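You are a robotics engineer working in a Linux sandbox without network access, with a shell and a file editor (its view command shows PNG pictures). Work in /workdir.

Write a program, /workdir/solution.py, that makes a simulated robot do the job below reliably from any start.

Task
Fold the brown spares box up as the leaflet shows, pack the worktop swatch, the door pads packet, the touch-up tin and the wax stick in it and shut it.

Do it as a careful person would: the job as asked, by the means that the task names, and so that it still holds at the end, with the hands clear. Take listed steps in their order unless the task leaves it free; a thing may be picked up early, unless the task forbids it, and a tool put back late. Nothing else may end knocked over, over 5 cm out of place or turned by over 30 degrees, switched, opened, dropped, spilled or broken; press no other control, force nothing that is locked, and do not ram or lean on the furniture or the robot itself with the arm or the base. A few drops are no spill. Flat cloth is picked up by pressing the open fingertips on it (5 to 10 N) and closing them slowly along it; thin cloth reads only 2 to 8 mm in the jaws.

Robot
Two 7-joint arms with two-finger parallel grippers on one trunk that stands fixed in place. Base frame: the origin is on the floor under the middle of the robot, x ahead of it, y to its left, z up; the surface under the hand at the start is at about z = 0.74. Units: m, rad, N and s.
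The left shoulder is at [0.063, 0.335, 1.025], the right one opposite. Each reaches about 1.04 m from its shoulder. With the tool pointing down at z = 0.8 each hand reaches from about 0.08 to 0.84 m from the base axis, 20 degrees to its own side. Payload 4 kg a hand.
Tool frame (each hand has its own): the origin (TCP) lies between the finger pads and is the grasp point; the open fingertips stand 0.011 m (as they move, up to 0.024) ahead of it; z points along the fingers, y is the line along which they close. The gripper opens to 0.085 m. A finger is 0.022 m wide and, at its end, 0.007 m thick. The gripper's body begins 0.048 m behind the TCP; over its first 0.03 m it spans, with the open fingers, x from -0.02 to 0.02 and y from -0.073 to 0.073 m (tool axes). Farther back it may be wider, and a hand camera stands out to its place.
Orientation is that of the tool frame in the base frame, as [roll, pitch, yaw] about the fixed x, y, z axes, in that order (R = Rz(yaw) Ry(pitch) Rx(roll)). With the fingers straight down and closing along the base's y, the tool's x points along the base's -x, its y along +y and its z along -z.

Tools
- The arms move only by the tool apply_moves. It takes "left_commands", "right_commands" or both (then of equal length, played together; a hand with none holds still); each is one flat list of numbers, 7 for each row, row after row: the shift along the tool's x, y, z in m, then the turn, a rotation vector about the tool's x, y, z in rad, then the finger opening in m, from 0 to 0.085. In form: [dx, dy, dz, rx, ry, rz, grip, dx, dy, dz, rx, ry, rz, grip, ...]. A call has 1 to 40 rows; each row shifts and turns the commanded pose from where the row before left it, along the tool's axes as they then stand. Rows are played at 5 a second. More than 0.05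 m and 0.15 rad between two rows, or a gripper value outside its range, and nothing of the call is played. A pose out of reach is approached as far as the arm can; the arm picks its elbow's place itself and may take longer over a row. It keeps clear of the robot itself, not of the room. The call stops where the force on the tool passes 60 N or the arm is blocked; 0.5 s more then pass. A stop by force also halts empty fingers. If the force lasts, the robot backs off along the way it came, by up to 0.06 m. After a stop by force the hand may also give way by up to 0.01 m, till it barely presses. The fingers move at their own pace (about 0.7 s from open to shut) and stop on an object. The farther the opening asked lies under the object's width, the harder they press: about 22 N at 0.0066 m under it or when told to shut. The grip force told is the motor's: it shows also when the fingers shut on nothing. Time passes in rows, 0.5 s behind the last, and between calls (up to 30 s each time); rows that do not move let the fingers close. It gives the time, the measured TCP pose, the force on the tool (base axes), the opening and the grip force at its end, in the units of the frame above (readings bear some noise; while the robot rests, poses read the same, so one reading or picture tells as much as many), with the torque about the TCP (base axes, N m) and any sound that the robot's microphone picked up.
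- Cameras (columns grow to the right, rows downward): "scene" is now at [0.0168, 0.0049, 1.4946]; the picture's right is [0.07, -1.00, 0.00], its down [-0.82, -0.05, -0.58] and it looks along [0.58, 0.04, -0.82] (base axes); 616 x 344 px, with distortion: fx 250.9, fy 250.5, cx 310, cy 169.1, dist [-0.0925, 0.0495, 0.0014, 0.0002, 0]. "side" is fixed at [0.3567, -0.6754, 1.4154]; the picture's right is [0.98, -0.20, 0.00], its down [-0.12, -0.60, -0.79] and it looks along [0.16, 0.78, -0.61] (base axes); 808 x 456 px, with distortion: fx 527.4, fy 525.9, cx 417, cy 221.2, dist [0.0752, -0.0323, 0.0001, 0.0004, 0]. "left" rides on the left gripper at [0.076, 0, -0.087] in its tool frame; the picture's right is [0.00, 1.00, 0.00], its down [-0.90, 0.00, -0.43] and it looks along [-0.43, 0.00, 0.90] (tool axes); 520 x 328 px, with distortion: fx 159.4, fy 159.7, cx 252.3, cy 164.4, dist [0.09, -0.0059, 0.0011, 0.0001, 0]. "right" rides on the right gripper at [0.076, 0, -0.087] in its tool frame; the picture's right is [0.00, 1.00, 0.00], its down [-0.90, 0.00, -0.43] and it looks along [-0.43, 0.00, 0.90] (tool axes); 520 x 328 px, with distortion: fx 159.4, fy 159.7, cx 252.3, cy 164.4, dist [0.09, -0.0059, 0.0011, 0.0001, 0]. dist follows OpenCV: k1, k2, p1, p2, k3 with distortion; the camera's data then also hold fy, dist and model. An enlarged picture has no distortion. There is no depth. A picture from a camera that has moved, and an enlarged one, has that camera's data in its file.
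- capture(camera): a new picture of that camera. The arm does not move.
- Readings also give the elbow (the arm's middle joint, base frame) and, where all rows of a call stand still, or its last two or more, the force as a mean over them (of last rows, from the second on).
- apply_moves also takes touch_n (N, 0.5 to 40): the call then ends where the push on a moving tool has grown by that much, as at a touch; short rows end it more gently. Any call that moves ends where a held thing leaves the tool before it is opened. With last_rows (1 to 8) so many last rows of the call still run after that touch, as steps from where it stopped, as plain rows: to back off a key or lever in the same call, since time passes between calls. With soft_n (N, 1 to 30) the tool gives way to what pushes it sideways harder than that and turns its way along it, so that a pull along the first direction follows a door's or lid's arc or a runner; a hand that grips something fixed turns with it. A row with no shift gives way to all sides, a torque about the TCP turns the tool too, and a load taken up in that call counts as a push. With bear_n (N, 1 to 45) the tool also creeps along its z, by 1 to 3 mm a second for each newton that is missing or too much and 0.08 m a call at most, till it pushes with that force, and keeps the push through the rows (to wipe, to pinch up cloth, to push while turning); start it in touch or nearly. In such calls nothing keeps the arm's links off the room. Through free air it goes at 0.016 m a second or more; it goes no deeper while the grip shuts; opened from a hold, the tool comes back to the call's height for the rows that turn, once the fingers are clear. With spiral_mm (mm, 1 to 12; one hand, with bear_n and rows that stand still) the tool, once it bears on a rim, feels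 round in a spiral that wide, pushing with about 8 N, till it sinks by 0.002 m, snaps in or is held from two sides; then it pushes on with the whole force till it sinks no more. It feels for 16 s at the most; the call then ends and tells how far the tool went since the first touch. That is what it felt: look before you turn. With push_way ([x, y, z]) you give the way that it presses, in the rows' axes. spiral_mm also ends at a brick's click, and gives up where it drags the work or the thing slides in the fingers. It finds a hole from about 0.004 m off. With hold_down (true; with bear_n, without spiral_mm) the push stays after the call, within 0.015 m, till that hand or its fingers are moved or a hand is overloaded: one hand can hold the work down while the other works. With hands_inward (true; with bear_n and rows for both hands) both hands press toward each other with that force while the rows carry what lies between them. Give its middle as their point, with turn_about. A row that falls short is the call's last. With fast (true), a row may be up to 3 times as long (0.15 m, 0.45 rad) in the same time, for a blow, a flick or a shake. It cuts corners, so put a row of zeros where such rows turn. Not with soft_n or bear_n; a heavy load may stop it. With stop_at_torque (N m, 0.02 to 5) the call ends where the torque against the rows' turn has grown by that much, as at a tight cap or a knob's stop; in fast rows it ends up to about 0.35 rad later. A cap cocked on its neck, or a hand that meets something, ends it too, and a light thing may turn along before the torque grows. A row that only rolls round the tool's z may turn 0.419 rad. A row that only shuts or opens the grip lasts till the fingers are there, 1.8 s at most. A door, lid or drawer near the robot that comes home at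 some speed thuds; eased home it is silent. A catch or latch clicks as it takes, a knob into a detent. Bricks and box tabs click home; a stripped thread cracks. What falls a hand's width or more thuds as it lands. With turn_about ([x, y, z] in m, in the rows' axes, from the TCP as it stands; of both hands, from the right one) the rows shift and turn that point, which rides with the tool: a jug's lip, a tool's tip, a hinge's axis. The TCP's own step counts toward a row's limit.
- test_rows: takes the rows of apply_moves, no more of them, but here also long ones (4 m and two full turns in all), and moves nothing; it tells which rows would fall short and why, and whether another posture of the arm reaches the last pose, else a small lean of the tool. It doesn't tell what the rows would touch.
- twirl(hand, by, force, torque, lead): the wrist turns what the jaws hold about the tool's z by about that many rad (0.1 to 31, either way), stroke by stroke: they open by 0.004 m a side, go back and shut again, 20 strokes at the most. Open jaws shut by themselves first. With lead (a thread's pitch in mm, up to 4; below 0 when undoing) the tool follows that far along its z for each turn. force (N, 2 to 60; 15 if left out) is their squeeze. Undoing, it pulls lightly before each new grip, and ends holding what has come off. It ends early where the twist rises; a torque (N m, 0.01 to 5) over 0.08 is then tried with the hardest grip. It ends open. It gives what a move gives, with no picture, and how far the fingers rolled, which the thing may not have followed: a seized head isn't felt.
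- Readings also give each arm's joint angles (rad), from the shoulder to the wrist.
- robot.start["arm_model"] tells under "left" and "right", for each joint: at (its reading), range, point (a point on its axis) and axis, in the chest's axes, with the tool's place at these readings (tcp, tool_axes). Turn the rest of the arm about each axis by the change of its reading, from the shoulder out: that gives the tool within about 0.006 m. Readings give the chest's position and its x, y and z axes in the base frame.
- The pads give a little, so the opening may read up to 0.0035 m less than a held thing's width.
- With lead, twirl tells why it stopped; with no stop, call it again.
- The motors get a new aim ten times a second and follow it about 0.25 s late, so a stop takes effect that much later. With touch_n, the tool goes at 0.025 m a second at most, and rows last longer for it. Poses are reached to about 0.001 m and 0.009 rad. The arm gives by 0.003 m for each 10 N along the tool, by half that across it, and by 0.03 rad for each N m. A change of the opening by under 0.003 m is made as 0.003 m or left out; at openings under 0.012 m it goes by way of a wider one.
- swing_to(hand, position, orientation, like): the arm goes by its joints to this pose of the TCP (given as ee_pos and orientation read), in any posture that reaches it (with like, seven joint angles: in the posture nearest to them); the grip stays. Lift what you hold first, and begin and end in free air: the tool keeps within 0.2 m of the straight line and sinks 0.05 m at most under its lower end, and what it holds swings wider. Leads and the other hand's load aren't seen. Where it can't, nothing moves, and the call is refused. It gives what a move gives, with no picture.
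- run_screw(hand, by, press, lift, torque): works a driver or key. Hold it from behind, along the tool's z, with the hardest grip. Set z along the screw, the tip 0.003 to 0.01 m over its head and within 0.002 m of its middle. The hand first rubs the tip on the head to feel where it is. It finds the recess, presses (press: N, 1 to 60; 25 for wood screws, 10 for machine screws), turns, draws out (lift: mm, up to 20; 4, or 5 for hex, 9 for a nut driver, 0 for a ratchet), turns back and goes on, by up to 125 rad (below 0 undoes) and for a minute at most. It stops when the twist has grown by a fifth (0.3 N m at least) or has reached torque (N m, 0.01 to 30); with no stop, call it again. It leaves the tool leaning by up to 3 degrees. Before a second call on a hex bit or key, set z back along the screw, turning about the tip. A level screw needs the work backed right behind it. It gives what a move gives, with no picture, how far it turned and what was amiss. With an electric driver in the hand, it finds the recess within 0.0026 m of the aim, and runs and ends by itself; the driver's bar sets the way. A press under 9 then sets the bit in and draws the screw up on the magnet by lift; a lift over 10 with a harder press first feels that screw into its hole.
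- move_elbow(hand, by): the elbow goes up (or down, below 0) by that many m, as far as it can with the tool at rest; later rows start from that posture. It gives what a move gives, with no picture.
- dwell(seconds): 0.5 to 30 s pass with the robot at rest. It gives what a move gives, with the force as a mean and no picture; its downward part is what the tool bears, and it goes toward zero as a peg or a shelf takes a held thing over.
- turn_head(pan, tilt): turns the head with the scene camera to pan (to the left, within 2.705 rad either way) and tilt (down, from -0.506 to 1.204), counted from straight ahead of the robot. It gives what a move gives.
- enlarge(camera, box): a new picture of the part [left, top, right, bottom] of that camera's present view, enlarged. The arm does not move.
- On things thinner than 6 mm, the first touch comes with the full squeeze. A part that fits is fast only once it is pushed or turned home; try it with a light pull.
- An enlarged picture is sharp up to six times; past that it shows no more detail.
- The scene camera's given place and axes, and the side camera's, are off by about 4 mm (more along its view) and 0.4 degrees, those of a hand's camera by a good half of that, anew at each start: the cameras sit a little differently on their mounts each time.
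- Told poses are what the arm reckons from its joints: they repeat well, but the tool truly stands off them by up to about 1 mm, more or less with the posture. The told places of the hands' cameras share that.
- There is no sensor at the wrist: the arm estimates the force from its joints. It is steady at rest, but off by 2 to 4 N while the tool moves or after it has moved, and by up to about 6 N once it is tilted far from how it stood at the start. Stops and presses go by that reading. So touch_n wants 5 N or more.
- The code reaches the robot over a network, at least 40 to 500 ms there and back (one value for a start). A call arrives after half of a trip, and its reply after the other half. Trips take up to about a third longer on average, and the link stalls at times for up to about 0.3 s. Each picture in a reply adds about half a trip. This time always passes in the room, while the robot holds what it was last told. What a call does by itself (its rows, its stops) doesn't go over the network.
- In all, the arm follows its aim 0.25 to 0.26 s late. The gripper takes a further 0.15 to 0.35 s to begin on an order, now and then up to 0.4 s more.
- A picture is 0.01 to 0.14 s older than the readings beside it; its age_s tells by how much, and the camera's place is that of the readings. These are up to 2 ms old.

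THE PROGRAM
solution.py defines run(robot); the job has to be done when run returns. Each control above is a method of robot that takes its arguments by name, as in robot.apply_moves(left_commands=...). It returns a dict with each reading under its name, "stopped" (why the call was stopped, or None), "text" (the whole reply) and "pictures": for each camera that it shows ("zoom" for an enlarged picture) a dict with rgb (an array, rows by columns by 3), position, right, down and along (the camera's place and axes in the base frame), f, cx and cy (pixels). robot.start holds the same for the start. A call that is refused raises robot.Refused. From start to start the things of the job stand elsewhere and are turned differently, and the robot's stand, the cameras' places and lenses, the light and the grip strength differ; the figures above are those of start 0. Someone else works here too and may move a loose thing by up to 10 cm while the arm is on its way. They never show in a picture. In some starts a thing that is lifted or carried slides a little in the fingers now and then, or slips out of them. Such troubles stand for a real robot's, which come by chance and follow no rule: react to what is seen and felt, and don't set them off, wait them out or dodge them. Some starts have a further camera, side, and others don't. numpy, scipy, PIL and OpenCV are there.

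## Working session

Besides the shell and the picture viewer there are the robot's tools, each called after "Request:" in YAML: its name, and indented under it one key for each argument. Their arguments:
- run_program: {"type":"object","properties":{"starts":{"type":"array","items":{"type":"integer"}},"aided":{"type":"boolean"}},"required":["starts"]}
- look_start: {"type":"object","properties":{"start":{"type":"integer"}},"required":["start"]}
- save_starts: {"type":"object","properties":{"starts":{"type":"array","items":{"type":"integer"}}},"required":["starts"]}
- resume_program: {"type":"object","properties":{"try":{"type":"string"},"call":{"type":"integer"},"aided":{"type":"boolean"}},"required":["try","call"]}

Start 0 reads:
time_s: 0.0
left_ee_pos: [0.4875, 0.3945, 1.0271]
left_orientation: [3.141, 0.0, -3.141]
left_ft_force: [0.0, 0.0, 0.0]
left_torque: [0.0, 0.0, 0.0]
left_width: 0.0851
left_grip_force: 0.1
left_joint angles: [0.517, 0.417, 0.988, 1.564, -0.354, 1.351, -2.634]
left_elbow: [0.217, 0.251, 1.407]
right_ee_pos: [0.4558, -0.0597, 1.013]
right_orientation: [-3.141, 0.002, -3.142]
right_ft_force: [0.0, 0.0, 0.0]
right_torque: [0.0, 0.0, 0.0]
right_width: 0.0851
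right_grip_force: 0.0
right_joint angles: [0.36, 0.463, -0.375, 1.401, 0.171, 1.309, 2.396]
right_elbow: [0.236, -0.27, 1.4021]
chest position: [0.0, -0.0001, 1.0249]
chest axes: [[1.0, 0.0004, 0.0], [-0.0004, 1.0, 0.0], [0.0, 0.0, 1.0]]
head pan, tilt: [0.066, 0.956]
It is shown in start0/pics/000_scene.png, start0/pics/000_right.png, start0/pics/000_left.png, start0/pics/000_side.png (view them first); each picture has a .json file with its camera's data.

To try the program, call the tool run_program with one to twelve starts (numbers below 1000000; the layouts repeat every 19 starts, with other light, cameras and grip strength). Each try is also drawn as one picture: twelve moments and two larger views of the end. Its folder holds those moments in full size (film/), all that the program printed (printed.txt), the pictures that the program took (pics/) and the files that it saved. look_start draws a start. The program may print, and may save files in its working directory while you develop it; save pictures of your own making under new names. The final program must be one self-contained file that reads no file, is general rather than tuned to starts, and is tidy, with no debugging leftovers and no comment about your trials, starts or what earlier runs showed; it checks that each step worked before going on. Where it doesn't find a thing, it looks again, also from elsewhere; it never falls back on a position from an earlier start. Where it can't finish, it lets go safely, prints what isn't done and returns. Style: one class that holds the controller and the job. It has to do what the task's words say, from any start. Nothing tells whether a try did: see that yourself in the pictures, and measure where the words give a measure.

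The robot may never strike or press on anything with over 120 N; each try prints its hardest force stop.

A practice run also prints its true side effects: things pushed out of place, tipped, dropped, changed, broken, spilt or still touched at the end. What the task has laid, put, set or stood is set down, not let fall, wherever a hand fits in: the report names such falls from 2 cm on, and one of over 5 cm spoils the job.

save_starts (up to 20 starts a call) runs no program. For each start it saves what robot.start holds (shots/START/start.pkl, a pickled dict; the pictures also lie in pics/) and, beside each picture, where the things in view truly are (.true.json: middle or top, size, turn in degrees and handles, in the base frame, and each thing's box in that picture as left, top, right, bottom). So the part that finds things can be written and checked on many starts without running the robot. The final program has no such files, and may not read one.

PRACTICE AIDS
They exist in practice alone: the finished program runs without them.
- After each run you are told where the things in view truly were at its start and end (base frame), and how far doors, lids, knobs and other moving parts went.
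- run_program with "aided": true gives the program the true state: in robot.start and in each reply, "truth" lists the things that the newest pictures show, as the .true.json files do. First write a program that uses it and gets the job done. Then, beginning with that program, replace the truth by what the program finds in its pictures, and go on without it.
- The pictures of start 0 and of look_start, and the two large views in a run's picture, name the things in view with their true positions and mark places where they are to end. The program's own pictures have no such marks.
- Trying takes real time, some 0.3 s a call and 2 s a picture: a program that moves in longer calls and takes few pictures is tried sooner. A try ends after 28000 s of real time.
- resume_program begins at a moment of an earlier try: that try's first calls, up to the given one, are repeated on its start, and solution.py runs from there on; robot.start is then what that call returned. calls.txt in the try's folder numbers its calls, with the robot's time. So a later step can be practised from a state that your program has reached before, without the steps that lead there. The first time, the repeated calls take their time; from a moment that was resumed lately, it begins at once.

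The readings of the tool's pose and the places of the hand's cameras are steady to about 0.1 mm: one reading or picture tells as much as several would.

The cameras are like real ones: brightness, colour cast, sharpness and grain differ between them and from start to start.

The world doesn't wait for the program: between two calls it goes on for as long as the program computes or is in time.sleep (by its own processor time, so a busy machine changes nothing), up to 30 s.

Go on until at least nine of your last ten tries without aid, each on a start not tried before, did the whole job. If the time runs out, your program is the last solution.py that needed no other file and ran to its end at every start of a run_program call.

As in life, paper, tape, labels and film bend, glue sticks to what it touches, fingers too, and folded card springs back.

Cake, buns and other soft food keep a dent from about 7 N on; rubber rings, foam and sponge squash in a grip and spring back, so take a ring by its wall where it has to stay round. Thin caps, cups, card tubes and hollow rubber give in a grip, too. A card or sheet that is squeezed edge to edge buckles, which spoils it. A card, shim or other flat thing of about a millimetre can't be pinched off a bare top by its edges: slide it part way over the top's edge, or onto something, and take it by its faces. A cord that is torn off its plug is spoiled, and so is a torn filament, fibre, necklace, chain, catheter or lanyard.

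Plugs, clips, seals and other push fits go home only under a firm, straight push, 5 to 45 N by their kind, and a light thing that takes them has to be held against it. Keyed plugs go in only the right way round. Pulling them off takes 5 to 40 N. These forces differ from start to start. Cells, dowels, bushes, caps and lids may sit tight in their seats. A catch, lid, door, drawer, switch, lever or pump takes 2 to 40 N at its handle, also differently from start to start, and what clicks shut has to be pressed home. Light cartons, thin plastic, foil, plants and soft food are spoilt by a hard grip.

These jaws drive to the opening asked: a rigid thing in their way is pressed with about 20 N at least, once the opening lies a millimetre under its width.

```bash
cd /workdir; ls -laR . | head -50; for f in start0/pics/*.json; do echo $f; cat $f; echo; done; nproc; free -g; python3 --version
```

```text
.:
total 16
drwxr-xr-x  4 agent agent 4096 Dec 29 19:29 .
drwxr-xr-x 22 root  root  4096 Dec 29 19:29 ..
drwxr-xr-x  2 agent agent 4096 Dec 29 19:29 pics
drwxr-xr-x  3 agent agent 4096 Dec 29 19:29 start0

./pics:
total 8
drwxr-xr-x 2 agent agent 4096 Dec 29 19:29 .
drwxr-xr-x 4 agent agent 4096 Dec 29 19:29 ..

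./start0:
total 12
drwxr-xr-x 3 agent agent 4096 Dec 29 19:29 .
drwxr-xr-x 4 agent agent 4096 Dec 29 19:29 ..
drwxr-xr-x 2 agent agent 4096 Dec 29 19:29 pics

./start0/pics:
total 1336
drwxr-xr-x 2 agent agent   4096 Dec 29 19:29 .
drwxr-xr-x 3 agent agent   4096 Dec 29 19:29 ..
-rw-r--r-- 1 agent agent    269 Jan  1  1970 000_left.json
-rw-r--r-- 1 agent agent 231846 Jan  1  1970 000_left.png
-rw-r--r-- 1 agent agent    266 Jan  1  1970 000_right.json
-rw-r--r-- 1 agent agent 232101 Jan  1  1970 000_right.png
-rw-r--r-- 1 agent agent    275 Jan  1  1970 000_scene.json
-rw-r--r-- 1 agent agent 328520 Jan  1  1970 000_scene.png
-rw-r--r-- 1 agent agent    274 Jan  1  1970 000_side.json
-rw-r--r-- 1 agent agent 544156 Jan  1  1970 000_side.png
start0/pics/000_left.json
{"position": [0.411, 0.394, 1.1139], "right": [-0.0009, 1.0, 0.0008], "down": [0.9016, 0.0005, 0.4325], "along": [0.4325, 0.0012, -0.9016], "f": 159.4, "cx": 252.3, "cy": 164.4, "fy": 159.7, "dist": [0.09, -0.0059, 0.0011, 0.0001, 0], "model": "radial", "age_s": 0.015}
start0/pics/000_right.json
{"position": [0.3792, -0.0596, 1.0997], "right": [0.0002, 1.0, 0.0], "down": [0.9012, -0.0003, 0.4333], "along": [0.4333, -0.0, -0.9012], "f": 159.4, "cx": 252.3, "cy": 164.4, "fy": 159.7, "dist": [0.09, -0.0059, 0.0011, 0.0001, 0], "model": "radial", "age_s": 0.02}
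start0/pics/000_scene.json
{"position": [0.0168, 0.0049, 1.4946], "right": [0.0671, -0.9977, 0.0], "down": [-0.8152, -0.0548, -0.5766], "along": [0.5753, 0.0387, -0.817], "f": 250.9, "cx": 310.0, "cy": 169.1, "fy": 250.5, "dist": [-0.0925, 0.0495, 0.0014, 0.0002, 0], "model": "radial", "age_s": 0.019}
start0/pics/000_side.json
{"position": [0.3567, -0.6754, 1.4154], "right": [0.98, -0.1989, 0.0], "down": [-0.1209, -0.5959, -0.7939], "along": [0.1579, 0.7781, -0.608], "f": 527.4, "cx": 417.0, "cy": 221.2, "fy": 525.9, "dist": [0.0752, -0.0323, 0.0001, 0.0004, 0], "model": "radial", "age_s": 0.031}
2
               total        used        free      shared  buff/cache   available
Mem:               3           0           3           0           0           3
Swap:              0           0           0
Python 3.13.15
```

View /workdir/start0/pics/000_scene.png

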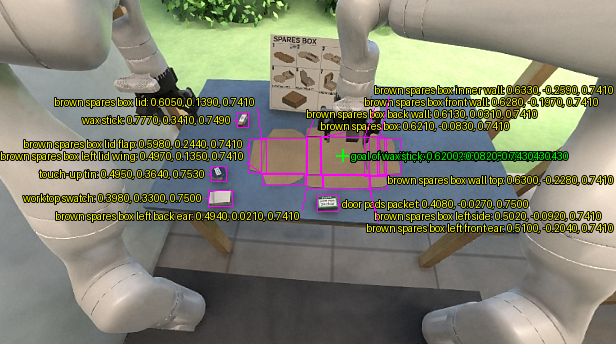

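View /workdir/start0/pics/000_side.png

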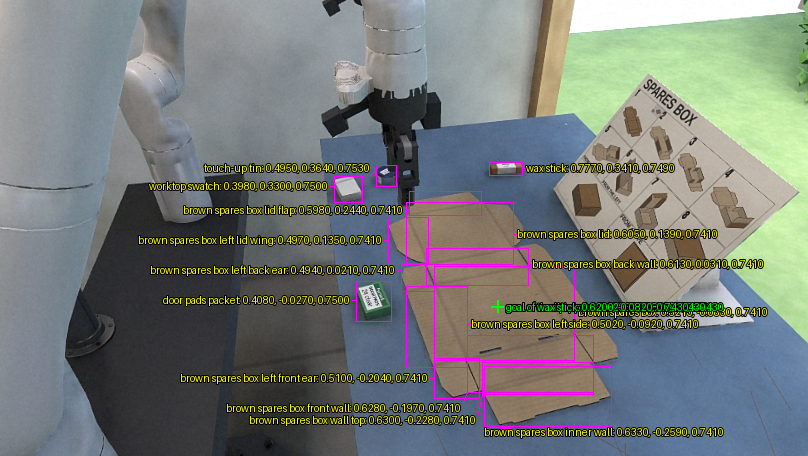

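View /workdir/start0/pics/000_right.png

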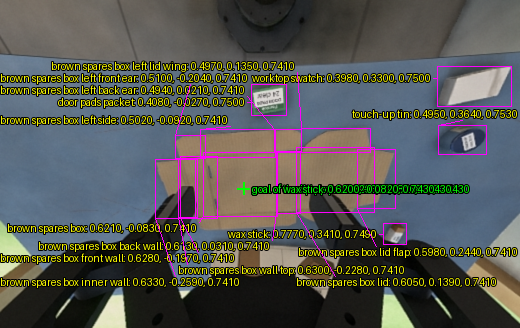

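View /workdir/start0/pics/000_left.png

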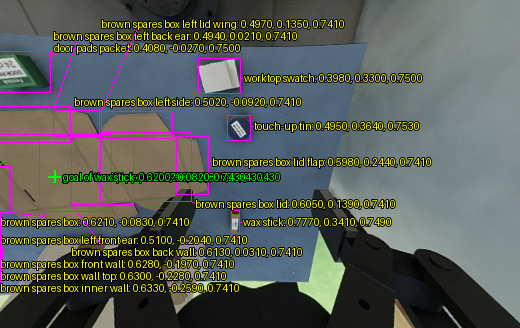

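Request:
save_starts:
  starts: [0,1,2,3,4,5,6,7,8,9,10,11,12,13,14,15,16,17,18]

```text
shots/0: start.pkl, pics/000_scene.true.json, pics/000_right.true.json, pics/000_left.true.json, pics/000_side.true.json
shots/1: start.pkl, pics/000_scene.true.json, pics/000_right.true.json, pics/000_left.true.json, pics/000_side.true.json
shots/2: start.pkl, pics/000_scene.true.json, pics/000_right.true.json, pics/000_left.true.json, pics/000_side.true.json
shots/3: start.pkl, pics/000_scene.true.json, pics/000_right.true.json, pics/000_left.true.json, pics/000_side.true.json
shots/4: start.pkl, pics/000_scene.true.json, pics/000_right.true.json, pics/000_left.true.json, pics/000_side.true.json
shots/5: start.pkl, pics/000_scene.true.json, pics/000_right.true.json, pics/000_left.true.json, pics/000_side.true.json
shots/6: start.pkl, pics/000_scene.true.json, pics/000_right.true.json, pics/000_left.true.json, pics/000_side.true.json
shots/7: start.pkl, pics/000_scene.true.json, pics/000_right.true.json, pics/000_left.true.json, pics/000_side.true.json
shots/8: start.pkl, pics/000_scene.true.json, pics/000_right.true.json, pics/000_left.true.json, pics/000_side.true.json
shots/9: start.pkl, pics/000_scene.true.json, pics/000_right.true.json, pics/000_left.true.json, pics/000_side.true.json
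shots/10: start.pkl, pics/000_scene.true.json, pics/000_right.true.json, pics/000_left.true.json, pics/000_side.true.json
shots/11: start.pkl, pics/000_scene.true.json, pics/000_right.true.json, pics/000_left.true.json, pics/000_side.true.json
shots/12: start.pkl, pics/000_scene.true.json, pics/000_right.true.json, pics/000_left.true.json, pics/000_side.true.json
shots/13: start.pkl, pics/000_scene.true.json, pics/000_right.true.json, pics/000_left.true.json, pics/000_side.true.json
shots/14: start.pkl, pics/000_scene.true.json, pics/000_right.true.json, pics/000_left.true.json, pics/000_side.true.json
shots/15: start.pkl, pics/000_scene.true.json, pics/000_right.true.json, pics/000_left.true.json, pics/000_side.true.json
shots/16: start.pkl, pics/000_scene.true.json, pics/000_right.true.json, pics/000_left.true.json, pics/000_side.true.json
shots/17: start.pkl, pics/000_scene.true.json, pics/000_right.true.json, pics/000_left.true.json, pics/000_side.true.json
shots/18: start.pkl, pics/000_scene.true.json, pics/000_right.true.json, pics/000_left.true.json, pics/000_side.true.json
```

```bash
cd /workdir; ls -R shots/0 shots/1; cat shots/0/pics/000_scene.true.json; echo; python3 -c "
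import pickle
s=pickle.load(open('shots/0/start.pkl','rb'))
for k,v in s.items():
    if k=='pictures':
        for c,p in v.items(): print(c,{a:(b if a!='rgb' else b.shape) for a,b in p.items()})
    else: print(k,':',v)
"
```

```text
shots/0:
pics
start.pkl

shots/0/pics:
000_left.json
000_left.png
000_left.true.json
000_right.json
000_right.png
000_right.true.json
000_scene.json
000_scene.png
000_scene.true.json
000_side.json
000_side.png
000_side.true.json

shots/1:
pics
start.pkl

shots/1/pics:
000_left.json
000_left.png
000_left.true.json
000_right.json
000_right.png
000_right.true.json
000_scene.json
000_scene.png
000_scene.true.json
000_side.json
000_side.png
000_side.true.json
{"time_s": 0.0, "things": [{"name": "brown spares box", "centre": [0.621, -0.083, 0.741], "size": [0.183, 0.173, 0.003], "yaw": 4.0, "tilt": 0, "foot_top_z": [0.74, 0.743], "box": [320, 137, 369, 175]}, {"name": "worktop swatch", "centre": [0.398, 0.33, 0.75], "size": [0.07, 0.045, 0.02], "yaw": 101.0, "tilt": 0, "foot_top_z": [0.74, 0.76], "box": [208, 190, 232, 206]}, {"name": "brown spares box inside", "top": [0.62, -0.082, 0.743], "size": [0.156, 0.136], "yaw": 4.0}, {"name": "door pads packet", "centre": [0.408, -0.027, 0.75], "size": [0.065, 0.045, 0.02], "yaw": -81.0, "tilt": 0, "foot_top_z": [0.74, 0.76], "box": [317, 195, 338, 211]}, {"name": "touch-up tin", "centre": [0.495, 0.364, 0.753], "size": [0.05, 0.05, 0.026], "yaw": -145.0, "tilt": 0, "foot_top_z": [0.74, 0.766], "box": [211, 166, 226, 181]}, {"name": "wax stick", "centre": [0.777, 0.341, 0.749], "size": [0.075, 0.02, 0.018], "yaw": -5.0, "tilt": 0, "foot_top_z": [0.74, 0.758], "box": [237, 112, 248, 127]}, {"name": "brown spares box left side", "centre": [0.502, -0.092, 0.741], "moves": "turns", "axis": [-0.07, 1.0, 0.0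], "pivot": [0.529, -0.09, 0.741], "now": 0.0, "shut_open": [90.0, 0.0], "box": [322, 174, 370, 188]}, {"name": "brown spares box left back ear", "centre": [0.494, 0.021, 0.741], "handles": [[0.503, 0.044, 0.741]], "moves": "turns", "axis": [1.0, 0.07, 0.0], "pivot": [0.495, -0.009, 0.741], "now": 0.0, "shut_open": [90.0, 0.0], "box": [306, 175, 323, 188]}, {"name": "brown spares box left front ear", "centre": [0.51, -0.204, 0.741], "handles": [[0.522, -0.226, 0.741]], "moves": "turns", "axis": [-1.0, -0.07, 0.0], "pivot": [0.507, -0.175, 0.741], "now": -0.0, "shut_open": [90.0, 0.0], "box": [369, 175, 387, 188]}, {"name": "brown spares box back wall", "centre": [0.613, 0.031, 0.741], "moves": "turns", "axis": [1.0, 0.07, 0.0], "pivot": [0.615, 0.003, 0.741], "now": -0.0, "shut_open": [90.0, 0.0], "box": [306, 137, 321, 175]}, {"name": "brown spares box left lid wing", "centre": [0.497, 0.135, 0.741], "handles": [[0.478, 0.147, 0.741]], "moves": "turns", "axis": [-0.07, 1.0, 0.0], "pivot": [0.518, 0.133, 0.741], "now": 0.0, "shut_open": [90.0, 0.0], "box": [262, 173, 304, 185]}, {"name": "brown spares box lid flap", "centre": [0.598, 0.244, 0.741], "handles": [[0.597, 0.259, 0.741]], "moves": "turns", "axis": [1.0, 0.07, 0.0], "pivot": [0.6, 0.22, 0.741], "now": 0.0, "shut_open": [90.0, 0.0], "box": [249, 139, 266, 173]}, {"name": "brown spares box front wall", "centre": [0.628, -0.197, 0.741], "moves": "turns", "axis": [-1.0, -0.07, 0.0], "pivot": [0.626, -0.17, 0.741], "now": -0.0, "shut_open": [90.0, 0.0], "box": [364, 137, 384, 176]}, {"name": "brown spares box wall top", "centre": [0.63, -0.228, 0.741], "moves": "turns", "axis": [-1.0, -0.07, 0.0], "pivot": [0.63, -0.225, 0.741], "now": -0.0, "shut_open": [90.0, 0.0], "box": [377, 138, 386, 174]}, {"name": "brown spares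 box lid", "centre": [0.605, 0.139, 0.741], "moves": "turns", "axis": [1.0, 0.07, 0.0], "pivot": [0.611, 0.058, 0.741], "now": 0.0, "shut_open": [90.0, 0.0], "box": [261, 138, 307, 174]}, {"name": "brown spares box inner wall", "centre": [0.633, -0.259, 0.741], "handles": [[0.634, -0.278, 0.741]], "moves": "turns", "axis": [-1.0, -0.07, 0.0], "pivot": [0.631, -0.231, 0.741], "now": -0.0, "shut_open": [90.0, 0.0], "box": [379, 138, 400, 174]}]}
stopped : None
text : time_s: 0.0
left_ee_pos: [0.4875, 0.3945, 1.0271]
left_orientation: [3.141, 0.0, -3.141]
left_ft_force: [0.0, 0.0, 0.0]
left_torque: [0.0, 0.0, 0.0]
left_width: 0.0851
left_grip_force: 0.1
left_joint angles: [0.517, 0.417, 0.988, 1.564, -0.354, 1.351, -2.634]
left_elbow: [0.217, 0.251, 1.407]
right_ee_pos: [0.4558, -0.0597, 1.013]
right_orientation: [-3.141, 0.002, -3.142]
right_ft_force: [0.0, 0.0, 0.0]
right_torque: [0.0, 0.0, 0.0]
right_width: 0.0851
right_grip_force: 0.0
right_joint angles: [0.36, 0.463, -0.375, 1.401, 0.171, 1.309, 2.396]
right_elbow: [0.236, -0.27, 1.4021]
chest position: [0.0, -0.0001, 1.0249]
chest axes: [[1.0, 0.0004, 0.0], [-0.0004, 1.0, 0.0], [0.0, 0.0, 1.0]]
head pan, tilt: [0.066, 0.956]
time_s : 0.0
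left_ee_pos : [0.4875, 0.3945, 1.0271]
left_orientation : [3.141, 0.0, -3.141]
left_ft_force : [0.0, 0.0, 0.0]
left_torque : [0.0, 0.0, 0.0]
left_width : 0.0851
left_grip_force : 0.1
left_joint angles : [0.517, 0.417, 0.988, 1.564, -0.354, 1.351, -2.634]
left_elbow : [0.217, 0.251, 1.407]
right_ee_pos : [0.4558, -0.0597, 1.013]
right_orientation : [-3.141, 0.002, -3.142]
right_ft_force : [0.0, 0.0, 0.0]
right_torque : [0.0, 0.0, 0.0]
right_width : 0.0851
right_grip_force : 0.0
right_joint angles : [0.36, 0.463, -0.375, 1.401, 0.171, 1.309, 2.396]
right_elbow : [0.236, -0.27, 1.4021]
chest position : [0.0, -0.0001, 1.0249]
chest axes : [[1.0, 0.0004, 0.0], [-0.0004, 1.0, 0.0], [0.0, 0.0, 1.0]]
head pan, tilt : [0.066, 0.956]
scene {'position': array([0.0168, 0.0049, 1.4946]), 'right': array([ 0.0671, -0.9977,  0.    ]), 'down': array([-0.8152, -0.0548, -0.5766]), 'along': array([ 0.5753,  0.0387, -0.817 ]), 'f': 250.9, 'cx': 310.0, 'cy': 169.1, 'fy': 250.5, 'dist': array([-0.0925,  0.0495,  0.0014,  0.0002,  0.    ]), 'model': 'radial', 'age_s': 0.019, 'rgb': (344, 616, 3)}
right {'position': array([ 0.3792, -0.0596,  1.0997]), 'right': array([2.e-04, 1.e+00, 0.e+00]), 'down': array([ 9.012e-01, -3.000e-04,  4.333e-01]), 'along': array([ 0.4333, -0.    , -0.9012]), 'f': 159.4, 'cx': 252.3, 'cy': 164.4, 'fy': 159.7, 'dist': array([ 0.09  , -0.0059,  0.0011,  0.0001,  0.    ]), 'model': 'radial', 'age_s': 0.02, 'rgb': (328, 520, 3)}
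left {'position': array([0.411 , 0.394 , 1.1139]), 'right': array([-9.e-04,  1.e+00,  8.e-04]), 'down': array([9.016e-01, 5.000e-04, 4.325e-01]), 'along': array([ 0.4325,  0.0012, -0.9016]), 'f': 159.4, 'cx': 252.3, 'cy': 164.4, 'fy': 159.7, 'dist': array([ 0.09  , -0.0059,  0.0011,  0.0001,  0.    ]), 'model': 'radial', 'age_s': 0.015, 'rgb': (328, 520, 3)}
side {'position': array([ 0.3567, -0.6754,  1.4154]), 'right': array([ 0.98  , -0.1989,  0.    ]), 'down': array([-0.1209, -0.5959, -0.7939]), 'along': array([ 0.1579,  0.7781, -0.608 ]), 'f': 527.4, 'cx': 417.0, 'cy': 221.2, 'fy': 525.9, 'dist': array([ 0.0752, -0.0323,  0.0001,  0.0004,  0.    ]), 'model': 'radial', 'age_s': 0.031, 'rgb': (456, 808, 3)}
arm_model : {'left': {'at': [0.51644, 0.41783, 0.98716, 1.56399, -0.35413, 1.35088, -2.63283], 'range': [[-3.05433, 3.05433], [-2.19911, 2.19911], [-3.05433, 3.05433], [0.03491, 2.53073], [-3.05433, 3.05433], [-2.04204, 2.04204], [-3.05433, 3.05433]], 'point': [[0.06, 0.33, -0.1284], [0.0627, 0.3347, 0.0], [0.14, 0.2981, 0.1923], [0.2168, 0.2505, 0.3824], [0.3969, 0.3441, 0.3349], [0.4873, 0.3943, 0.3119], [0.4875, 0.3943, 0.1444]], 'axis': [[0.0, 0.0, -1.0], [0.4938, 0.8696, 0.0], [0.3528, -0.2003, 0.914], [-0.3911, 0.8558, 0.3386], [0.8524, 0.4755, -0.2174], [-0.4871, 0.8733, 0.0001], [0.0006, 0.0004, -1.0]], 'slides': [False, False, False, False, False, False, False], 'tcp': [0.4876, 0.3943, 0.0024], 'tool_axes': [[-1.0, -0.0001, -0.0006], [-0.0001, 1.0, 0.0004], [0.0006, 0.0004, -1.0]]}, 'right': {'at': [0.35971, 0.46234, -0.37542, 1.4008, 0.17157, 1.30917, 2.39704], 'range': [[-3.05433, 3.05433], [-2.19911, 2.19911], [-3.05433, 3.05433], [0.03491, 2.53073], [-3.05433, 3.05433], [-2.04204, 2.04204], [-3.05433, 3.05433]], 'point': [[0.06, -0.33, -0.1284], [0.0619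, -0.335, 0.0], [0.152, -0.308, 0.1883], [0.2358, -0.2701, 0.3776], [0.38, -0.129, 0.325], [0.4553, -0.0597, 0.2977], [0.4555, -0.0596, 0.1302]], 'axis': [[0.0, 0.0, 1.0], [-0.3521, 0.936, 0.0], [-0.4175, -0.1571, -0.895], [-0.6347, 0.7553, 0.1636], [-0.7116, -0.6537, 0.2576], [-0.6768, 0.7361, -0.0015], [-0.0018, 0.0004, 1.0]], 'slides': [False, False, False, False, False, False, False], 'tcp': [0.4557, -0.0596, -0.0118], 'tool_axes': [[-1.0, 0.0011, -0.0018], [0.0011, 1.0, -0.0004], [0.0018, -0.0004, -1.0]]}}
```

```bash
cd /workdir; python3 -c "
from PIL import Image
ims=[Image.open(f'shots/{i}/pics/000_scene.png') for i in range(19)]
for k in range(0,19,6):
    W=Image.new('RGB',(616*3,344*2))
    for j,im in enumerate(ims[k:k+6]):
        W.paste(im,((j%3)*616,(j//3)*344))
    W.save(f'/tmp/m{k}.png')
"; pip list 2>/dev/null
```

```text
(no output)
```

View /tmp/m0.png

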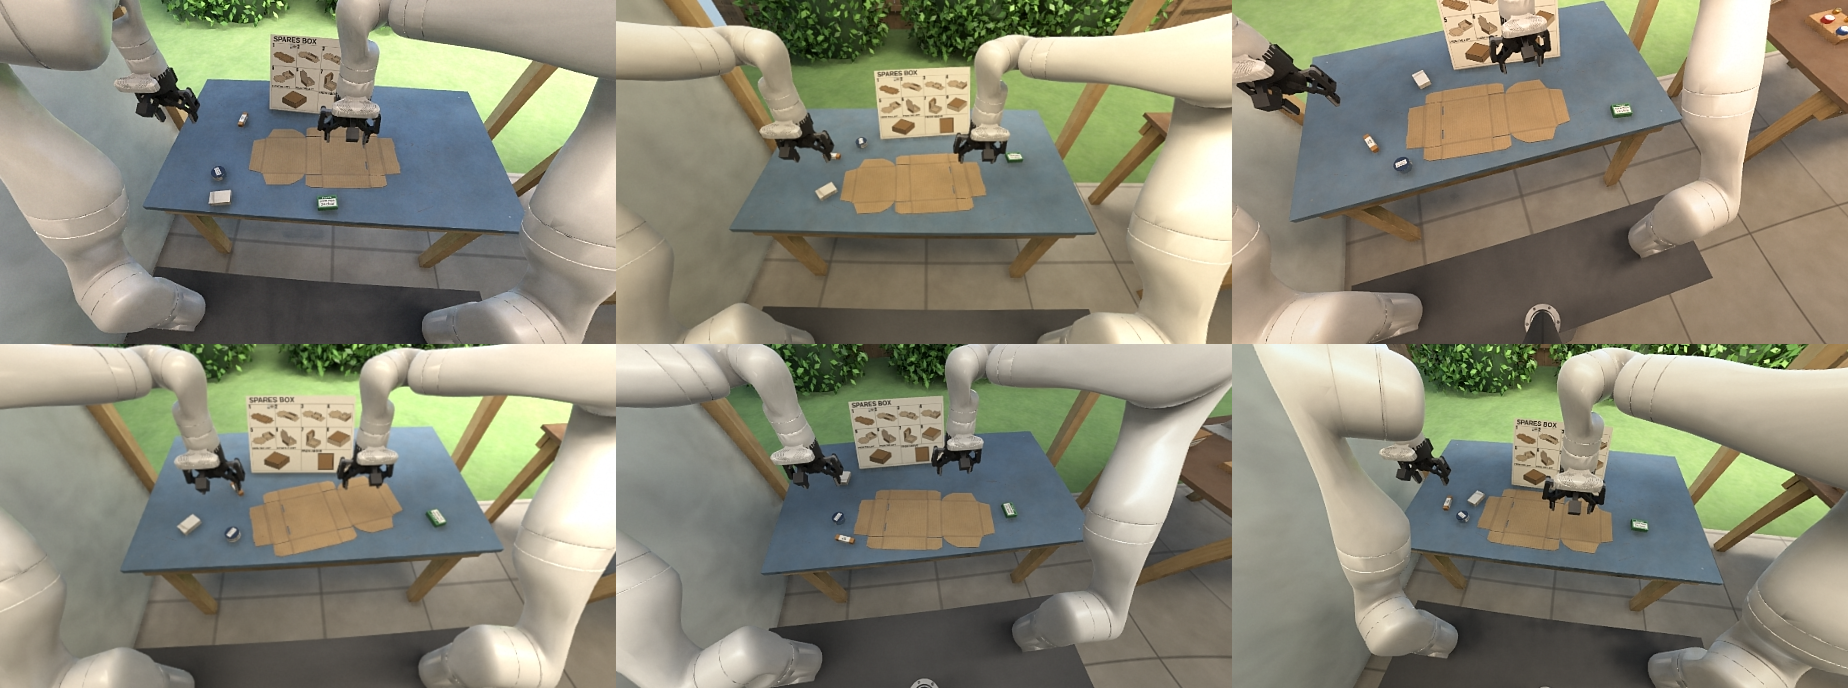

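```bash
cd /workdir; python3 -c "
import json,glob,pickle,os
for i in range(19):
    T={}
    for f in glob.glob(f'shots/{i}/pics/*.true.json'):
        for t in json.load(open(f))['things']: T[t['name']]=t
    s=pickle.load(open(f'shots/{i}/start.pkl','rb'))
    print(i,list(s['pictures']),s['chest position'],s['left_ee_pos'],s['right_ee_pos'])
    for n,t in T.items():
        if 'size' in t: print('    ',n,t.get('centre',t.get('top')),t['size'],t['yaw'])
"
```

```text
0 ['scene', 'right', 'left', 'side'] [0.0, -0.0001, 1.0249] [0.4875, 0.3945, 1.0271] [0.4558, -0.0597, 1.013]
     brown spares box [0.621, -0.083, 0.741] [0.183, 0.173, 0.003] 4.0
     worktop swatch [0.398, 0.33, 0.75] [0.07, 0.045, 0.02] 101.0
     brown spares box inside [0.62, -0.082, 0.743] [0.156, 0.136] 4.0
     door pads packet [0.408, -0.027, 0.75] [0.065, 0.045, 0.02] -81.0
     touch-up tin [0.495, 0.364, 0.753] [0.05, 0.05, 0.026] -145.0
     wax stick [0.777, 0.341, 0.749] [0.075, 0.02, 0.018] -5.0
1 ['scene', 'right', 'left', 'side'] [0.0001, -0.0, 1.0247] [0.4982, 0.3306, 1.0026] [0.5225, -0.1498, 0.9753]
     brown spares box [0.625, -0.02, 0.741] [0.183, 0.173, 0.003] 4.0
     worktop swatch [0.561, 0.385, 0.75] [0.07, 0.045, 0.02] 130.0
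     brown spares box inside [0.624, -0.018, 0.743] [0.156, 0.136] 4.0
     door pads packet [0.749, -0.378, 0.75] [0.065, 0.045, 0.02] -85.0
     touch-up tin [0.831, 0.298, 0.753] [0.05, 0.05, 0.026] 17.0
     wax stick [0.75, 0.415, 0.749] [0.075, 0.02, 0.018] 86.0
2 ['scene', 'right', 'left', 'side'] [0.0001, 0.0001, 1.0249] [0.5383, 0.3842, 1.0099] [0.5301, -0.1179, 0.9955]
     brown spares box [0.609, 0.079, 0.741] [0.183, 0.173, 0.003] 173.0
     worktop swatch [0.838, 0.214, 0.75] [0.07, 0.045, 0.02] 19.0
     brown spares box inside [0.608, 0.078, 0.743] [0.156, 0.136] 173.0
     door pads packet [0.484, -0.445, 0.75] [0.065, 0.045, 0.02] -99.0
     touch-up tin [0.481, 0.299, 0.753] [0.05, 0.05, 0.026] 99.0
     wax stick [0.6, 0.403, 0.749] [0.075, 0.02, 0.018] -154.0
3 ['scene', 'right', 'left', 'side'] [0.0002, 0.0001, 1.0249] [0.5015, 0.21, 0.9934] [0.5131, -0.1789, 0.9723]
     brown spares box [0.588, -0.026, 0.741] [0.183, 0.173, 0.003] -169.0
     worktop swatch [0.564, 0.399, 0.75] [0.07, 0.045, 0.02] 139.0
     brown spares box inside [0.589, -0.028, 0.743] [0.156, 0.136] -169.0
     door pads packet [0.539, -0.495, 0.75] [0.065, 0.045, 0.02] 13.0
     touch-up tin [0.512, 0.236, 0.753] [0.05, 0.05, 0.026] -34.0
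     wax stick [0.729, 0.245, 0.749] [0.075, 0.02, 0.018] -143.0
4 ['scene', 'right', 'left', 'side'] [-0.0, 0.0002, 1.0249] [0.4878, 0.2412, 1.0246] [0.5192, -0.161, 0.9984]
     brown spares box [0.535, 0.009, 0.741] [0.183, 0.173, 0.003] 173.0
     worktop swatch [0.784, 0.285, 0.75] [0.07, 0.045, 0.02] 169.0
     brown spares box inside [0.535, 0.007, 0.743] [0.156, 0.136] 173.0
     door pads packet [0.516, -0.421, 0.75] [0.065, 0.045, 0.02] -178.0
     touch-up tin [0.551, 0.283, 0.753] [0.05, 0.05, 0.026] 151.0
     wax stick [0.453, 0.249, 0.749] [0.075, 0.02, 0.018] 70.0
5 ['scene', 'right', 'left', 'side'] [-0.0, -0.0, 1.0247] [0.4625, 0.4236, 1.0189] [0.3756, -0.0148, 1.055]
     brown spares box [0.558, 0.143, 0.741] [0.183, 0.173, 0.003] 179.0
     worktop swatch [0.623, 0.393, 0.75] [0.07, 0.045, 0.02] -23.0
     brown spares box inside [0.558, 0.141, 0.743] [0.156, 0.136] 179.0
     door pads packet [0.562, -0.321, 0.75] [0.065, 0.045, 0.02] -94.0
     touch-up tin [0.514, 0.419, 0.753] [0.05, 0.05, 0.026] 58.0
     wax stick [0.583, 0.515, 0.749] [0.075, 0.02, 0.018] -176.0
6 ['scene', 'right', 'left', 'side'] [0.0, -0.0001, 1.0249] [0.5479, 0.3772, 0.9898] [0.5336, -0.104, 1.0046]
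     brown spares box [0.538, 0.122, 0.741] [0.183, 0.173, 0.003] 177.0
     worktop swatch [0.539, 0.422, 0.75] [0.07, 0.045, 0.02] 93.0
     brown spares box inside [0.537, 0.12, 0.743] [0.156, 0.136] 177.0
     door pads packet [0.436, -0.293, 0.75] [0.065, 0.045, 0.02] 134.0
     touch-up tin [0.791, 0.324, 0.753] [0.05, 0.05, 0.026] -152.0
     wax stick [0.404, 0.338, 0.749] [0.075, 0.02, 0.018] 158.0
7 ['scene', 'right', 'left', 'side'] [-0.0, -0.0001, 1.0248] [0.4601, 0.2901, 1.0224] [0.435, -0.1484, 1.0801]
     brown spares box [0.552, 0.017, 0.741] [0.183, 0.173, 0.003] 154.0
     worktop swatch [0.72, 0.349, 0.75] [0.07, 0.045, 0.02] -79.0
     brown spares box inside [0.551, 0.015, 0.743] [0.156, 0.136] 154.0
     door pads packet [0.598, -0.31, 0.75] [0.065, 0.045, 0.02] 44.0
     touch-up tin [0.514, 0.268, 0.753] [0.05, 0.05, 0.026] 5.0
     wax stick [0.789, 0.141, 0.749] [0.075, 0.02, 0.018] 139.0
8 ['scene', 'right', 'left', 'side'] [-0.0001, -0.0001, 1.0248] [0.4722, 0.2692, 1.0669] [0.518, -0.1651, 1.014]
     brown spares box [0.547, -0.063, 0.741] [0.183, 0.173, 0.003] 171.0
     worktop swatch [0.557, 0.339, 0.75] [0.07, 0.045, 0.02] 145.0
     brown spares box inside [0.547, -0.065, 0.743] [0.156, 0.136] 171.0
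     door pads packet [0.526, -0.529, 0.75] [0.065, 0.045, 0.02] 80.0
     touch-up tin [0.463, 0.201, 0.753] [0.05, 0.05, 0.026] -89.0
     wax stick [0.756, 0.289, 0.749] [0.075, 0.02, 0.018] -133.0
9 ['scene', 'right', 'left', 'side'] [0.0002, 0.0001, 1.0248] [0.4603, 0.3517, 1.0436] [0.4514, -0.0889, 1.0365]
     brown spares box [0.515, 0.031, 0.741] [0.183, 0.173, 0.003] 179.0
     worktop swatch [0.485, 0.404, 0.75] [0.07, 0.045, 0.02] 103.0
     brown spares box inside [0.514, 0.029, 0.743] [0.156, 0.136] 179.0
     door pads packet [0.656, -0.354, 0.75] [0.065, 0.045, 0.02] -139.0
     touch-up tin [0.686, 0.33, 0.753] [0.05, 0.05, 0.026] -95.0
     wax stick [0.787, 0.247, 0.749] [0.075, 0.02, 0.018] 10.0
10 ['scene', 'right', 'left', 'side'] [-0.0002, 0.0002, 1.0249] [0.5092, 0.3662, 1.0198] [0.4511, -0.0871, 1.0551]
     brown spares box [0.525, 0.056, 0.741] [0.183, 0.173, 0.003] 179.0
     worktop swatch [0.807, 0.258, 0.75] [0.07, 0.045, 0.02] -91.0
     brown spares box inside [0.525, 0.055, 0.743] [0.156, 0.136] 179.0
     door pads packet [0.513, -0.407, 0.75] [0.065, 0.045, 0.02] 58.0
     touch-up tin [0.704, 0.335, 0.753] [0.05, 0.05, 0.026] 13.0
     wax stick [0.674, 0.462, 0.749] [0.075, 0.02, 0.018] 27.0
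11 ['scene', 'right', 'left', 'side'] [-0.0001, 0.0001, 1.0248] [0.4245, 0.4523, 1.0819] [0.3755, -0.0139, 1.013]
     brown spares box [0.521, 0.159, 0.741] [0.183, 0.173, 0.003] -172.0
     worktop swatch [0.581, 0.429, 0.75] [0.07, 0.045, 0.02] -84.0
     brown spares box inside [0.521, 0.157, 0.743] [0.156, 0.136] -172.0
     door pads packet [0.65, -0.327, 0.75] [0.065, 0.045, 0.02] -84.0
     touch-up tin [0.745, 0.543, 0.753] [0.05, 0.05, 0.026] -67.0
     wax stick [0.762, 0.412, 0.749] [0.075, 0.02, 0.018] -21.0
12 ['scene', 'right', 'left', 'side'] [-0.0, -0.0, 1.0247] [0.4931, 0.3369, 1.0208] [0.4378, -0.1373, 1.0591]
     brown spares box [0.505, -0.101, 0.741] [0.183, 0.173, 0.003] -12.0
     worktop swatch [0.419, 0.272, 0.75] [0.07, 0.045, 0.02] 73.0
     brown spares box inside [0.506, -0.099, 0.743] [0.156, 0.136] -12.0
     door pads packet [0.43, -0.363, 0.75] [0.065, 0.045, 0.02] -168.0
     touch-up tin [0.446, 0.399, 0.753] [0.05, 0.05, 0.026] -10.0
     wax stick [0.561, 0.341, 0.749] [0.075, 0.02, 0.018] 172.0
13 ['scene', 'right', 'left', 'side'] [0.0, -0.0001, 1.0249] [0.5038, 0.2029, 0.9734] [0.5017, -0.2098, 0.9804]
     brown spares box [0.497, -0.052, 0.741] [0.183, 0.173, 0.003] 154.0
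     worktop swatch [0.505, 0.372, 0.75] [0.07, 0.045, 0.02] -102.0
     brown spares box inside [0.496, -0.054, 0.743] [0.156, 0.136] 154.0
     door pads packet [0.583, -0.382, 0.75] [0.065, 0.045, 0.02] 8.0
     touch-up tin [0.395, 0.245, 0.753] [0.05, 0.05, 0.026] -90.0
     wax stick [0.703, 0.188, 0.749] [0.075, 0.02, 0.018] -135.0
14 ['scene', 'right', 'left', 'side'] [0.0001, -0.0001, 1.0248] [0.4123, 0.2034, 1.0779] [0.4525, -0.0793, 1.0324]
     brown spares box [0.471, 0.035, 0.741] [0.183, 0.173, 0.003] -176.0
     worktop swatch [0.468, 0.37, 0.75] [0.07, 0.045, 0.02] -162.0
     brown spares box inside [0.471, 0.033, 0.743] [0.156, 0.136] -176.0
     door pads packet [0.54, -0.441, 0.75] [0.065, 0.045, 0.02] -119.0
     touch-up tin [0.597, 0.271, 0.753] [0.05, 0.05, 0.026] -119.0
     wax stick [0.755, 0.199, 0.749] [0.075, 0.02, 0.018] 65.0
15 ['scene', 'right', 'left', 'side'] [0.0, 0.0001, 1.0247] [0.5267, 0.3403, 0.9733] [0.4502, -0.0939, 1.0521]
     brown spares box [0.599, 0.112, 0.741] [0.183, 0.173, 0.003] 167.0
     worktop swatch [0.795, 0.302, 0.75] [0.07, 0.045, 0.02] 44.0
     brown spares box inside [0.598, 0.11, 0.743] [0.156, 0.136] 167.0
     door pads packet [0.575, -0.325, 0.75] [0.065, 0.045, 0.02] -92.0
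     touch-up tin [0.491, 0.361, 0.753] [0.05, 0.05, 0.026] -88.0
     wax stick [0.676, 0.381, 0.749] [0.075, 0.02, 0.018] -124.0
16 ['scene', 'right', 'left', 'side'] [-0.0, 0.0001, 1.0246] [0.485, 0.3975, 1.0047] [0.3744, -0.034, 1.0376]
     brown spares box [0.543, 0.092, 0.741] [0.183, 0.173, 0.003] -159.0
     worktop swatch [0.57, 0.36, 0.75] [0.07, 0.045, 0.02] 15.0
     brown spares box inside [0.543, 0.09, 0.743] [0.156, 0.136] -159.0
     door pads packet [0.644, -0.406, 0.75] [0.065, 0.045, 0.02] 126.0
     touch-up tin [0.453, 0.357, 0.753] [0.05, 0.05, 0.026] 178.0
     wax stick [0.585, 0.482, 0.749] [0.075, 0.02, 0.018] -127.0
17 ['scene', 'right', 'left', 'side'] [0.0001, -0.0002, 1.0248] [0.4591, 0.2904, 1.0719] [0.4494, -0.0971, 1.0691]
     brown spares box [0.51, 0.115, 0.741] [0.183, 0.173, 0.003] -152.0
     worktop swatch [0.569, 0.366, 0.75] [0.07, 0.045, 0.02] 22.0
     brown spares box inside [0.511, 0.113, 0.743] [0.156, 0.136] -152.0
     door pads packet [0.588, -0.403, 0.75] [0.065, 0.045, 0.02] -162.0
     touch-up tin [0.737, 0.378, 0.753] [0.05, 0.05, 0.026] -136.0
     wax stick [0.77, 0.272, 0.749] [0.075, 0.02, 0.018] 19.0
18 ['scene', 'right', 'left', 'side'] [-0.0001, -0.0, 1.025] [0.5205, 0.4236, 0.9942] [0.3758, -0.0123, 1.0088]
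     brown spares box [0.597, 0.139, 0.741] [0.183, 0.173, 0.003] 161.0
     worktop swatch [0.714, 0.485, 0.75] [0.07, 0.045, 0.02] 174.0
     brown spares box inside [0.596, 0.138, 0.743] [0.156, 0.136] 161.0
     door pads packet [0.603, -0.314, 0.75] [0.065, 0.045, 0.02] 9.0
     touch-up tin [0.52, 0.479, 0.753] [0.05, 0.05, 0.026] 41.0
     wax stick [0.737, 0.379, 0.749] [0.075, 0.02, 0.018] -143.0
```

```bash
cd /workdir; cat > solution.py <<'EOF'
import numpy as np
def run(robot):
    print(robot.start.get('truth'))
    r=robot.apply_moves(right_commands=[0,-0.04,0,0,0,0,0.085]*7)
    print(r['text'])
    print(list(r['pictures']))
    r=robot.enlarge(camera='scene',box=[262,25,372,120])
    print(r['text'])
    print({k:{a:(b if a!='rgb' else b.shape) for a,b in p.items()} for k,p in r['pictures'].items()})
    r=robot.enlarge(camera='scene',box=[265,40,325,90])
    r=robot.enlarge(camera='scene',box=[310,40,370,90])
    r=robot.enlarge(camera='scene',box=[240,115,410,200])
    r=robot.enlarge(camera='side',box=[545,65,805,330])
    r=robot.enlarge(camera='side',box=[380,180,630,440])
    print({k:{a:(b if a!='rgb' else b.shape) for a,b in p.items()} for k,p in r['pictures'].items()})
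EOF
```

```text
(no output)
```

Request:
run_program:
  starts: [0]
  aided: true

```text
start 0: the program ran to its end; ended at 3 s after 7 calls; force stops 0; side effects: none; picture: runs/002_start0/film.png
truly, at the start (base frame, m): brown spares box middle [0.621, -0.083, 0.741], turned 4.0 degrees; worktop swatch middle [0.398, 0.33, 0.75], turned 101.0 degrees; brown spares box inside top [0.62, -0.082, 0.743], turned 4.0 degrees; door pads packet middle [0.408, -0.027, 0.75], turned -81.0 degrees; touch-up tin middle [0.495, 0.364, 0.753], turned -145.0 degrees; wax stick middle [0.777, 0.341, 0.749], turned -5.0 degrees; brown spares box left side middle [0.502, -0.092, 0.741], turned to 0.0 degrees (shut 90.0, open 0.0); brown spares box left back ear middle [0.494, 0.021, 0.741], turned to 0.0 degrees (shut 90.0, open 0.0); brown spares box left front ear middle [0.51, -0.204, 0.741], turned to -0.0 degrees (shut 90.0, open 0.0); brown spares box back wall middle [0.613, 0.031, 0.741], turned to -0.0 degrees (shut 90.0, open 0.0); brown spares box left lid wing middle [0.497, 0.135, 0.741], turned to 0.0 degrees (shut 90.0, open 0.0); brown spares box lid flap middle [0.598, 0.244, 0.741], turned to 0.0 degrees (shut 90.0, open 0.0); brown spares box front wall middle [0.628, -0.197, 0.741], turned to -0.0 degrees (shut 90.0, open 0.0); brown spares box wall top middle [0.63, -0.228, 0.741], turned to -0.0 degrees (shut 90.0, open 0.0); brown spares box lid middle [0.605, 0.139, 0.741], turned to 0.0 degrees (shut 90.0, open 0.0); brown spares box inner wall middle [0.633, -0.259, 0.741], turned to -0.0 degrees (shut 90.0, open 0.0)
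truly, at the end (base frame, m): brown spares box middle [0.621, -0.083, 0.741], turned 4.0 degrees; worktop swatch middle [0.398, 0.33, 0.75], turned 101.0 degrees; brown spares box inside top [0.62, -0.082, 0.743], turned 4.0 degrees; door pads packet middle [0.408, -0.027, 0.75], turned -81.0 degrees; touch-up tin middle [0.495, 0.364, 0.753], turned -145.0 degrees; wax stick middle [0.777, 0.341, 0.749], turned -5.0 degrees; brown spares box left front ear middle [0.51, -0.204, 0.741], turned to -0.0 degrees (shut 90.0, open 0.0); brown spares box inner wall middle [0.633, -0.259, 0.741], turned to -0.0 degrees (shut 90.0, open 0.0); brown spares box lid flap middle [0.598, 0.244, 0.741], turned to 0.0 degrees (shut 90.0, open 0.0); brown spares box wall top middle [0.63, -0.228, 0.741], turned to -0.0 degrees (shut 90.0, open 0.0); brown spares box front wall middle [0.628, -0.197, 0.741], turned to -0.0 degrees (shut 90.0, open 0.0); brown spares box left side middle [0.502, -0.092, 0.741], turned to 0.0 degrees (shut 90.0, open 0.0); brown spares box left lid wing middle [0.497, 0.135, 0.741], turned to 0.0 degrees (shut 90.0, open 0.0); brown spares box lid middle [0.605, 0.139, 0.741], turned to 0.0 degrees (shut 90.0, open 0.0); brown spares box right front ear middle [0.747, -0.188, 0.741], turned to -0.0 degrees (shut 90.0, open 0.0); brown spares box right lid wing middle [0.713, 0.15, 0.741], turned to 0.0 degrees (shut 90.0, open 0.0)
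truly, parts that move: brown spares box left side turns from 90 (shut) to 0 (open) degrees: 0 at the start, 0 to 0 on the way, 0 at the end; brown spares box left back ear turns from 90 (shut) to 0 (open) degrees: 0 at the start, 0 to 0 on the way, 0 at the end; brown spares box left front ear turns from 90 (shut) to 0 (open) degrees: -0 at the start, -0 to -0 on the way, -0 at the end; brown spares box back wall turns from 90 (shut) to 0 (open) degrees: -0 at the start, -0 to -0 on the way, -0 at the end; brown spares box left lid wing turns from 90 (shut) to 0 (open) degrees: 0 at the start, 0 to 0 on the way, 0 at the end; brown spares box lid flap turns from 90 (shut) to 0 (open) degrees: 0 at the start, 0 to 0 on the way, 0 at the end; brown spares box front wall turns from 90 (shut) to 0 (open) degrees: -0 at the start, -0 to -0 on the way, -0 at the end; brown spares box wall top turns from 90 (shut) to 0 (open) degrees: -0 at the start, -0 to -0 on the way, -0 at the end
'axis': [-0.07, 1.0, 0.0], 'pivot': [0.518, 0.133, 0.741], 'now': 0.0, 'shut_open': [90.0, 0.0]}, {'name': 'brown spares box lid flap', 'centre': [0.598, 0.244, 0.741], 'handles': [[0.597, 0.259, 0.741]], 'moves': 'turns', 'axis': [1.0, 0.07, 0.0], 'pivot': [0.6, 0.22, 0.741], 'now': 0.0, 'shut_open': [90.0, 0.0]}, {'name': 'brown spares box front wall', 'centre': [0.628, -0.197, 0.741], 'moves': 'turns', 'axis': [-1.0, -0.07, 0.0], 'pivot': [0.626, -0.17, 0.741], 'now': -0.0, 'shut_open': [90.0, 0.0]}, {'name': 'brown spares box wall top', 'centre': [0.63, -0.228, 0.741], 'moves': 'turns', 'axis': [-1.0, -0.07, 0.0], 'pivot': [0.63, -0.225, 0.741], 'now': -0.0, 'shut_open': [90.0, 0.0]}, {'name': 'brown spares box lid', 'centre': [0.605, 0.139, 0.741], 'moves': 'turns', 'axis': [1.0, 0.07, 0.0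], 'pivot': [0.611, 0.058, 0.741], 'now': 0.0, 'shut_open': [90.0, 0.0]}, {'name': 'brown spares box inner wall', 'centre': [0.633, -0.259, 0.741], 'handles': [[0.634, -0.278, 0.741]], 'moves': 'turns', 'axis': [-1.0, -0.07, 0.0], 'pivot': [0.631, -0.231, 0.741], 'now': -0.0, 'shut_open': [90.0, 0.0]}]
time_s: 2.1
left_ee_pos: [0.4875, 0.3944, 1.027]
left_orientation: [3.141, 0.0, -3.141]
left_ft_force: [0.6, -0.9, -0.4]
left_torque: [0.15, 0.03, -0.07]
left_width: 0.0851
left_grip_force: 0.0
left_joint angles: [0.517, 0.417, 0.988, 1.564, -0.354, 1.351, -2.634]
left_elbow: [0.217, 0.2501, 1.4071]
right_ee_pos: [0.4555, -0.3398, 1.0134]
right_orientation: [3.14, 0.004, -3.142]
right_ft_force: [0.8, 2.2, -0.7]
right_torque: [-0.21, 0.19, 0.11]
right_width: 0.0851
right_grip_force: 0.2
right_joint angles: [-0.323, 0.265, -0.377, 1.679, 0.101, 1.213, 3.063]
right_elbow: [0.1609, -0.37, 1.4312]
right joints allow a turn about the tool's z of: [6.283, 0.0]
chest position: [0.0, 0.0, 1.0249]
chest axes: [[1.0, 0.0, 0.0], [0.0, 1.0, -0.0001], [0.0, 0.0001, 1.0]]
head pan, tilt: [0.066, 0.956]
[]
3.47 times; it has an f, cx and cy of its own
{'zoom': {'position': array([0.0168, 0.0048, 1.4946]), 'right': array([ 6.660e-02, -9.978e-01, -1.000e-04]), 'down': array([-0.8152, -0.0544, -0.5766]), 'along': array([ 0.5753,  0.0384, -0.817 ]), 'f': 871.2, 'cx': 282.9, 'cy': 517.9, 'age_s': 0.036, 'rgb': (346, 616, 3)}}
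{'zoom': {'position': array([ 0.3567, -0.6754,  1.4154]), 'right': array([ 0.98  , -0.1989,  0.    ]), 'down': array([-0.1209, -0.5959, -0.7939]), 'along': array([ 0.1579,  0.7781, -0.608 ]), 'f': 930.5, 'cx': 250.9, 'cy': 72.7, 'age_s': 0.036, 'rgb': (455, 808, 3)}}
```

```bash
cd /workdir; ls -R runs; cat runs/002_start0/calls.txt
```

```text
runs:
002_start0

runs/002_start0:
calls.txt
film
film.png
pics
printed.txt
solution.py

runs/002_start0/film:
00_0s.png
01_0s.png
02_0s.png
03_0s.png
04_0s.png
05_0s.png
06_3s.png
07_3s.png
08_3s.png
09_3s.png
10_3s.png
11_3s.png

runs/002_start0/pics:
000_left.json
000_left.png
000_right.json
000_right.png
000_scene.json
000_scene.png
000_side.json
000_side.png
002_zoom.json
002_zoom.png
003_zoom.json
003_zoom.png
004_zoom.json
004_zoom.png
005_zoom.json
005_zoom.png
006_zoom.json
006_zoom.png
007_zoom.json
007_zoom.png
1 2.1 s apply_moves
2 2.2 s enlarge
3 2.4 s enlarge
4 2.5 s enlarge
5 2.7 s enlarge
6 2.9 s enlarge
7 3.0 s enlarge
```

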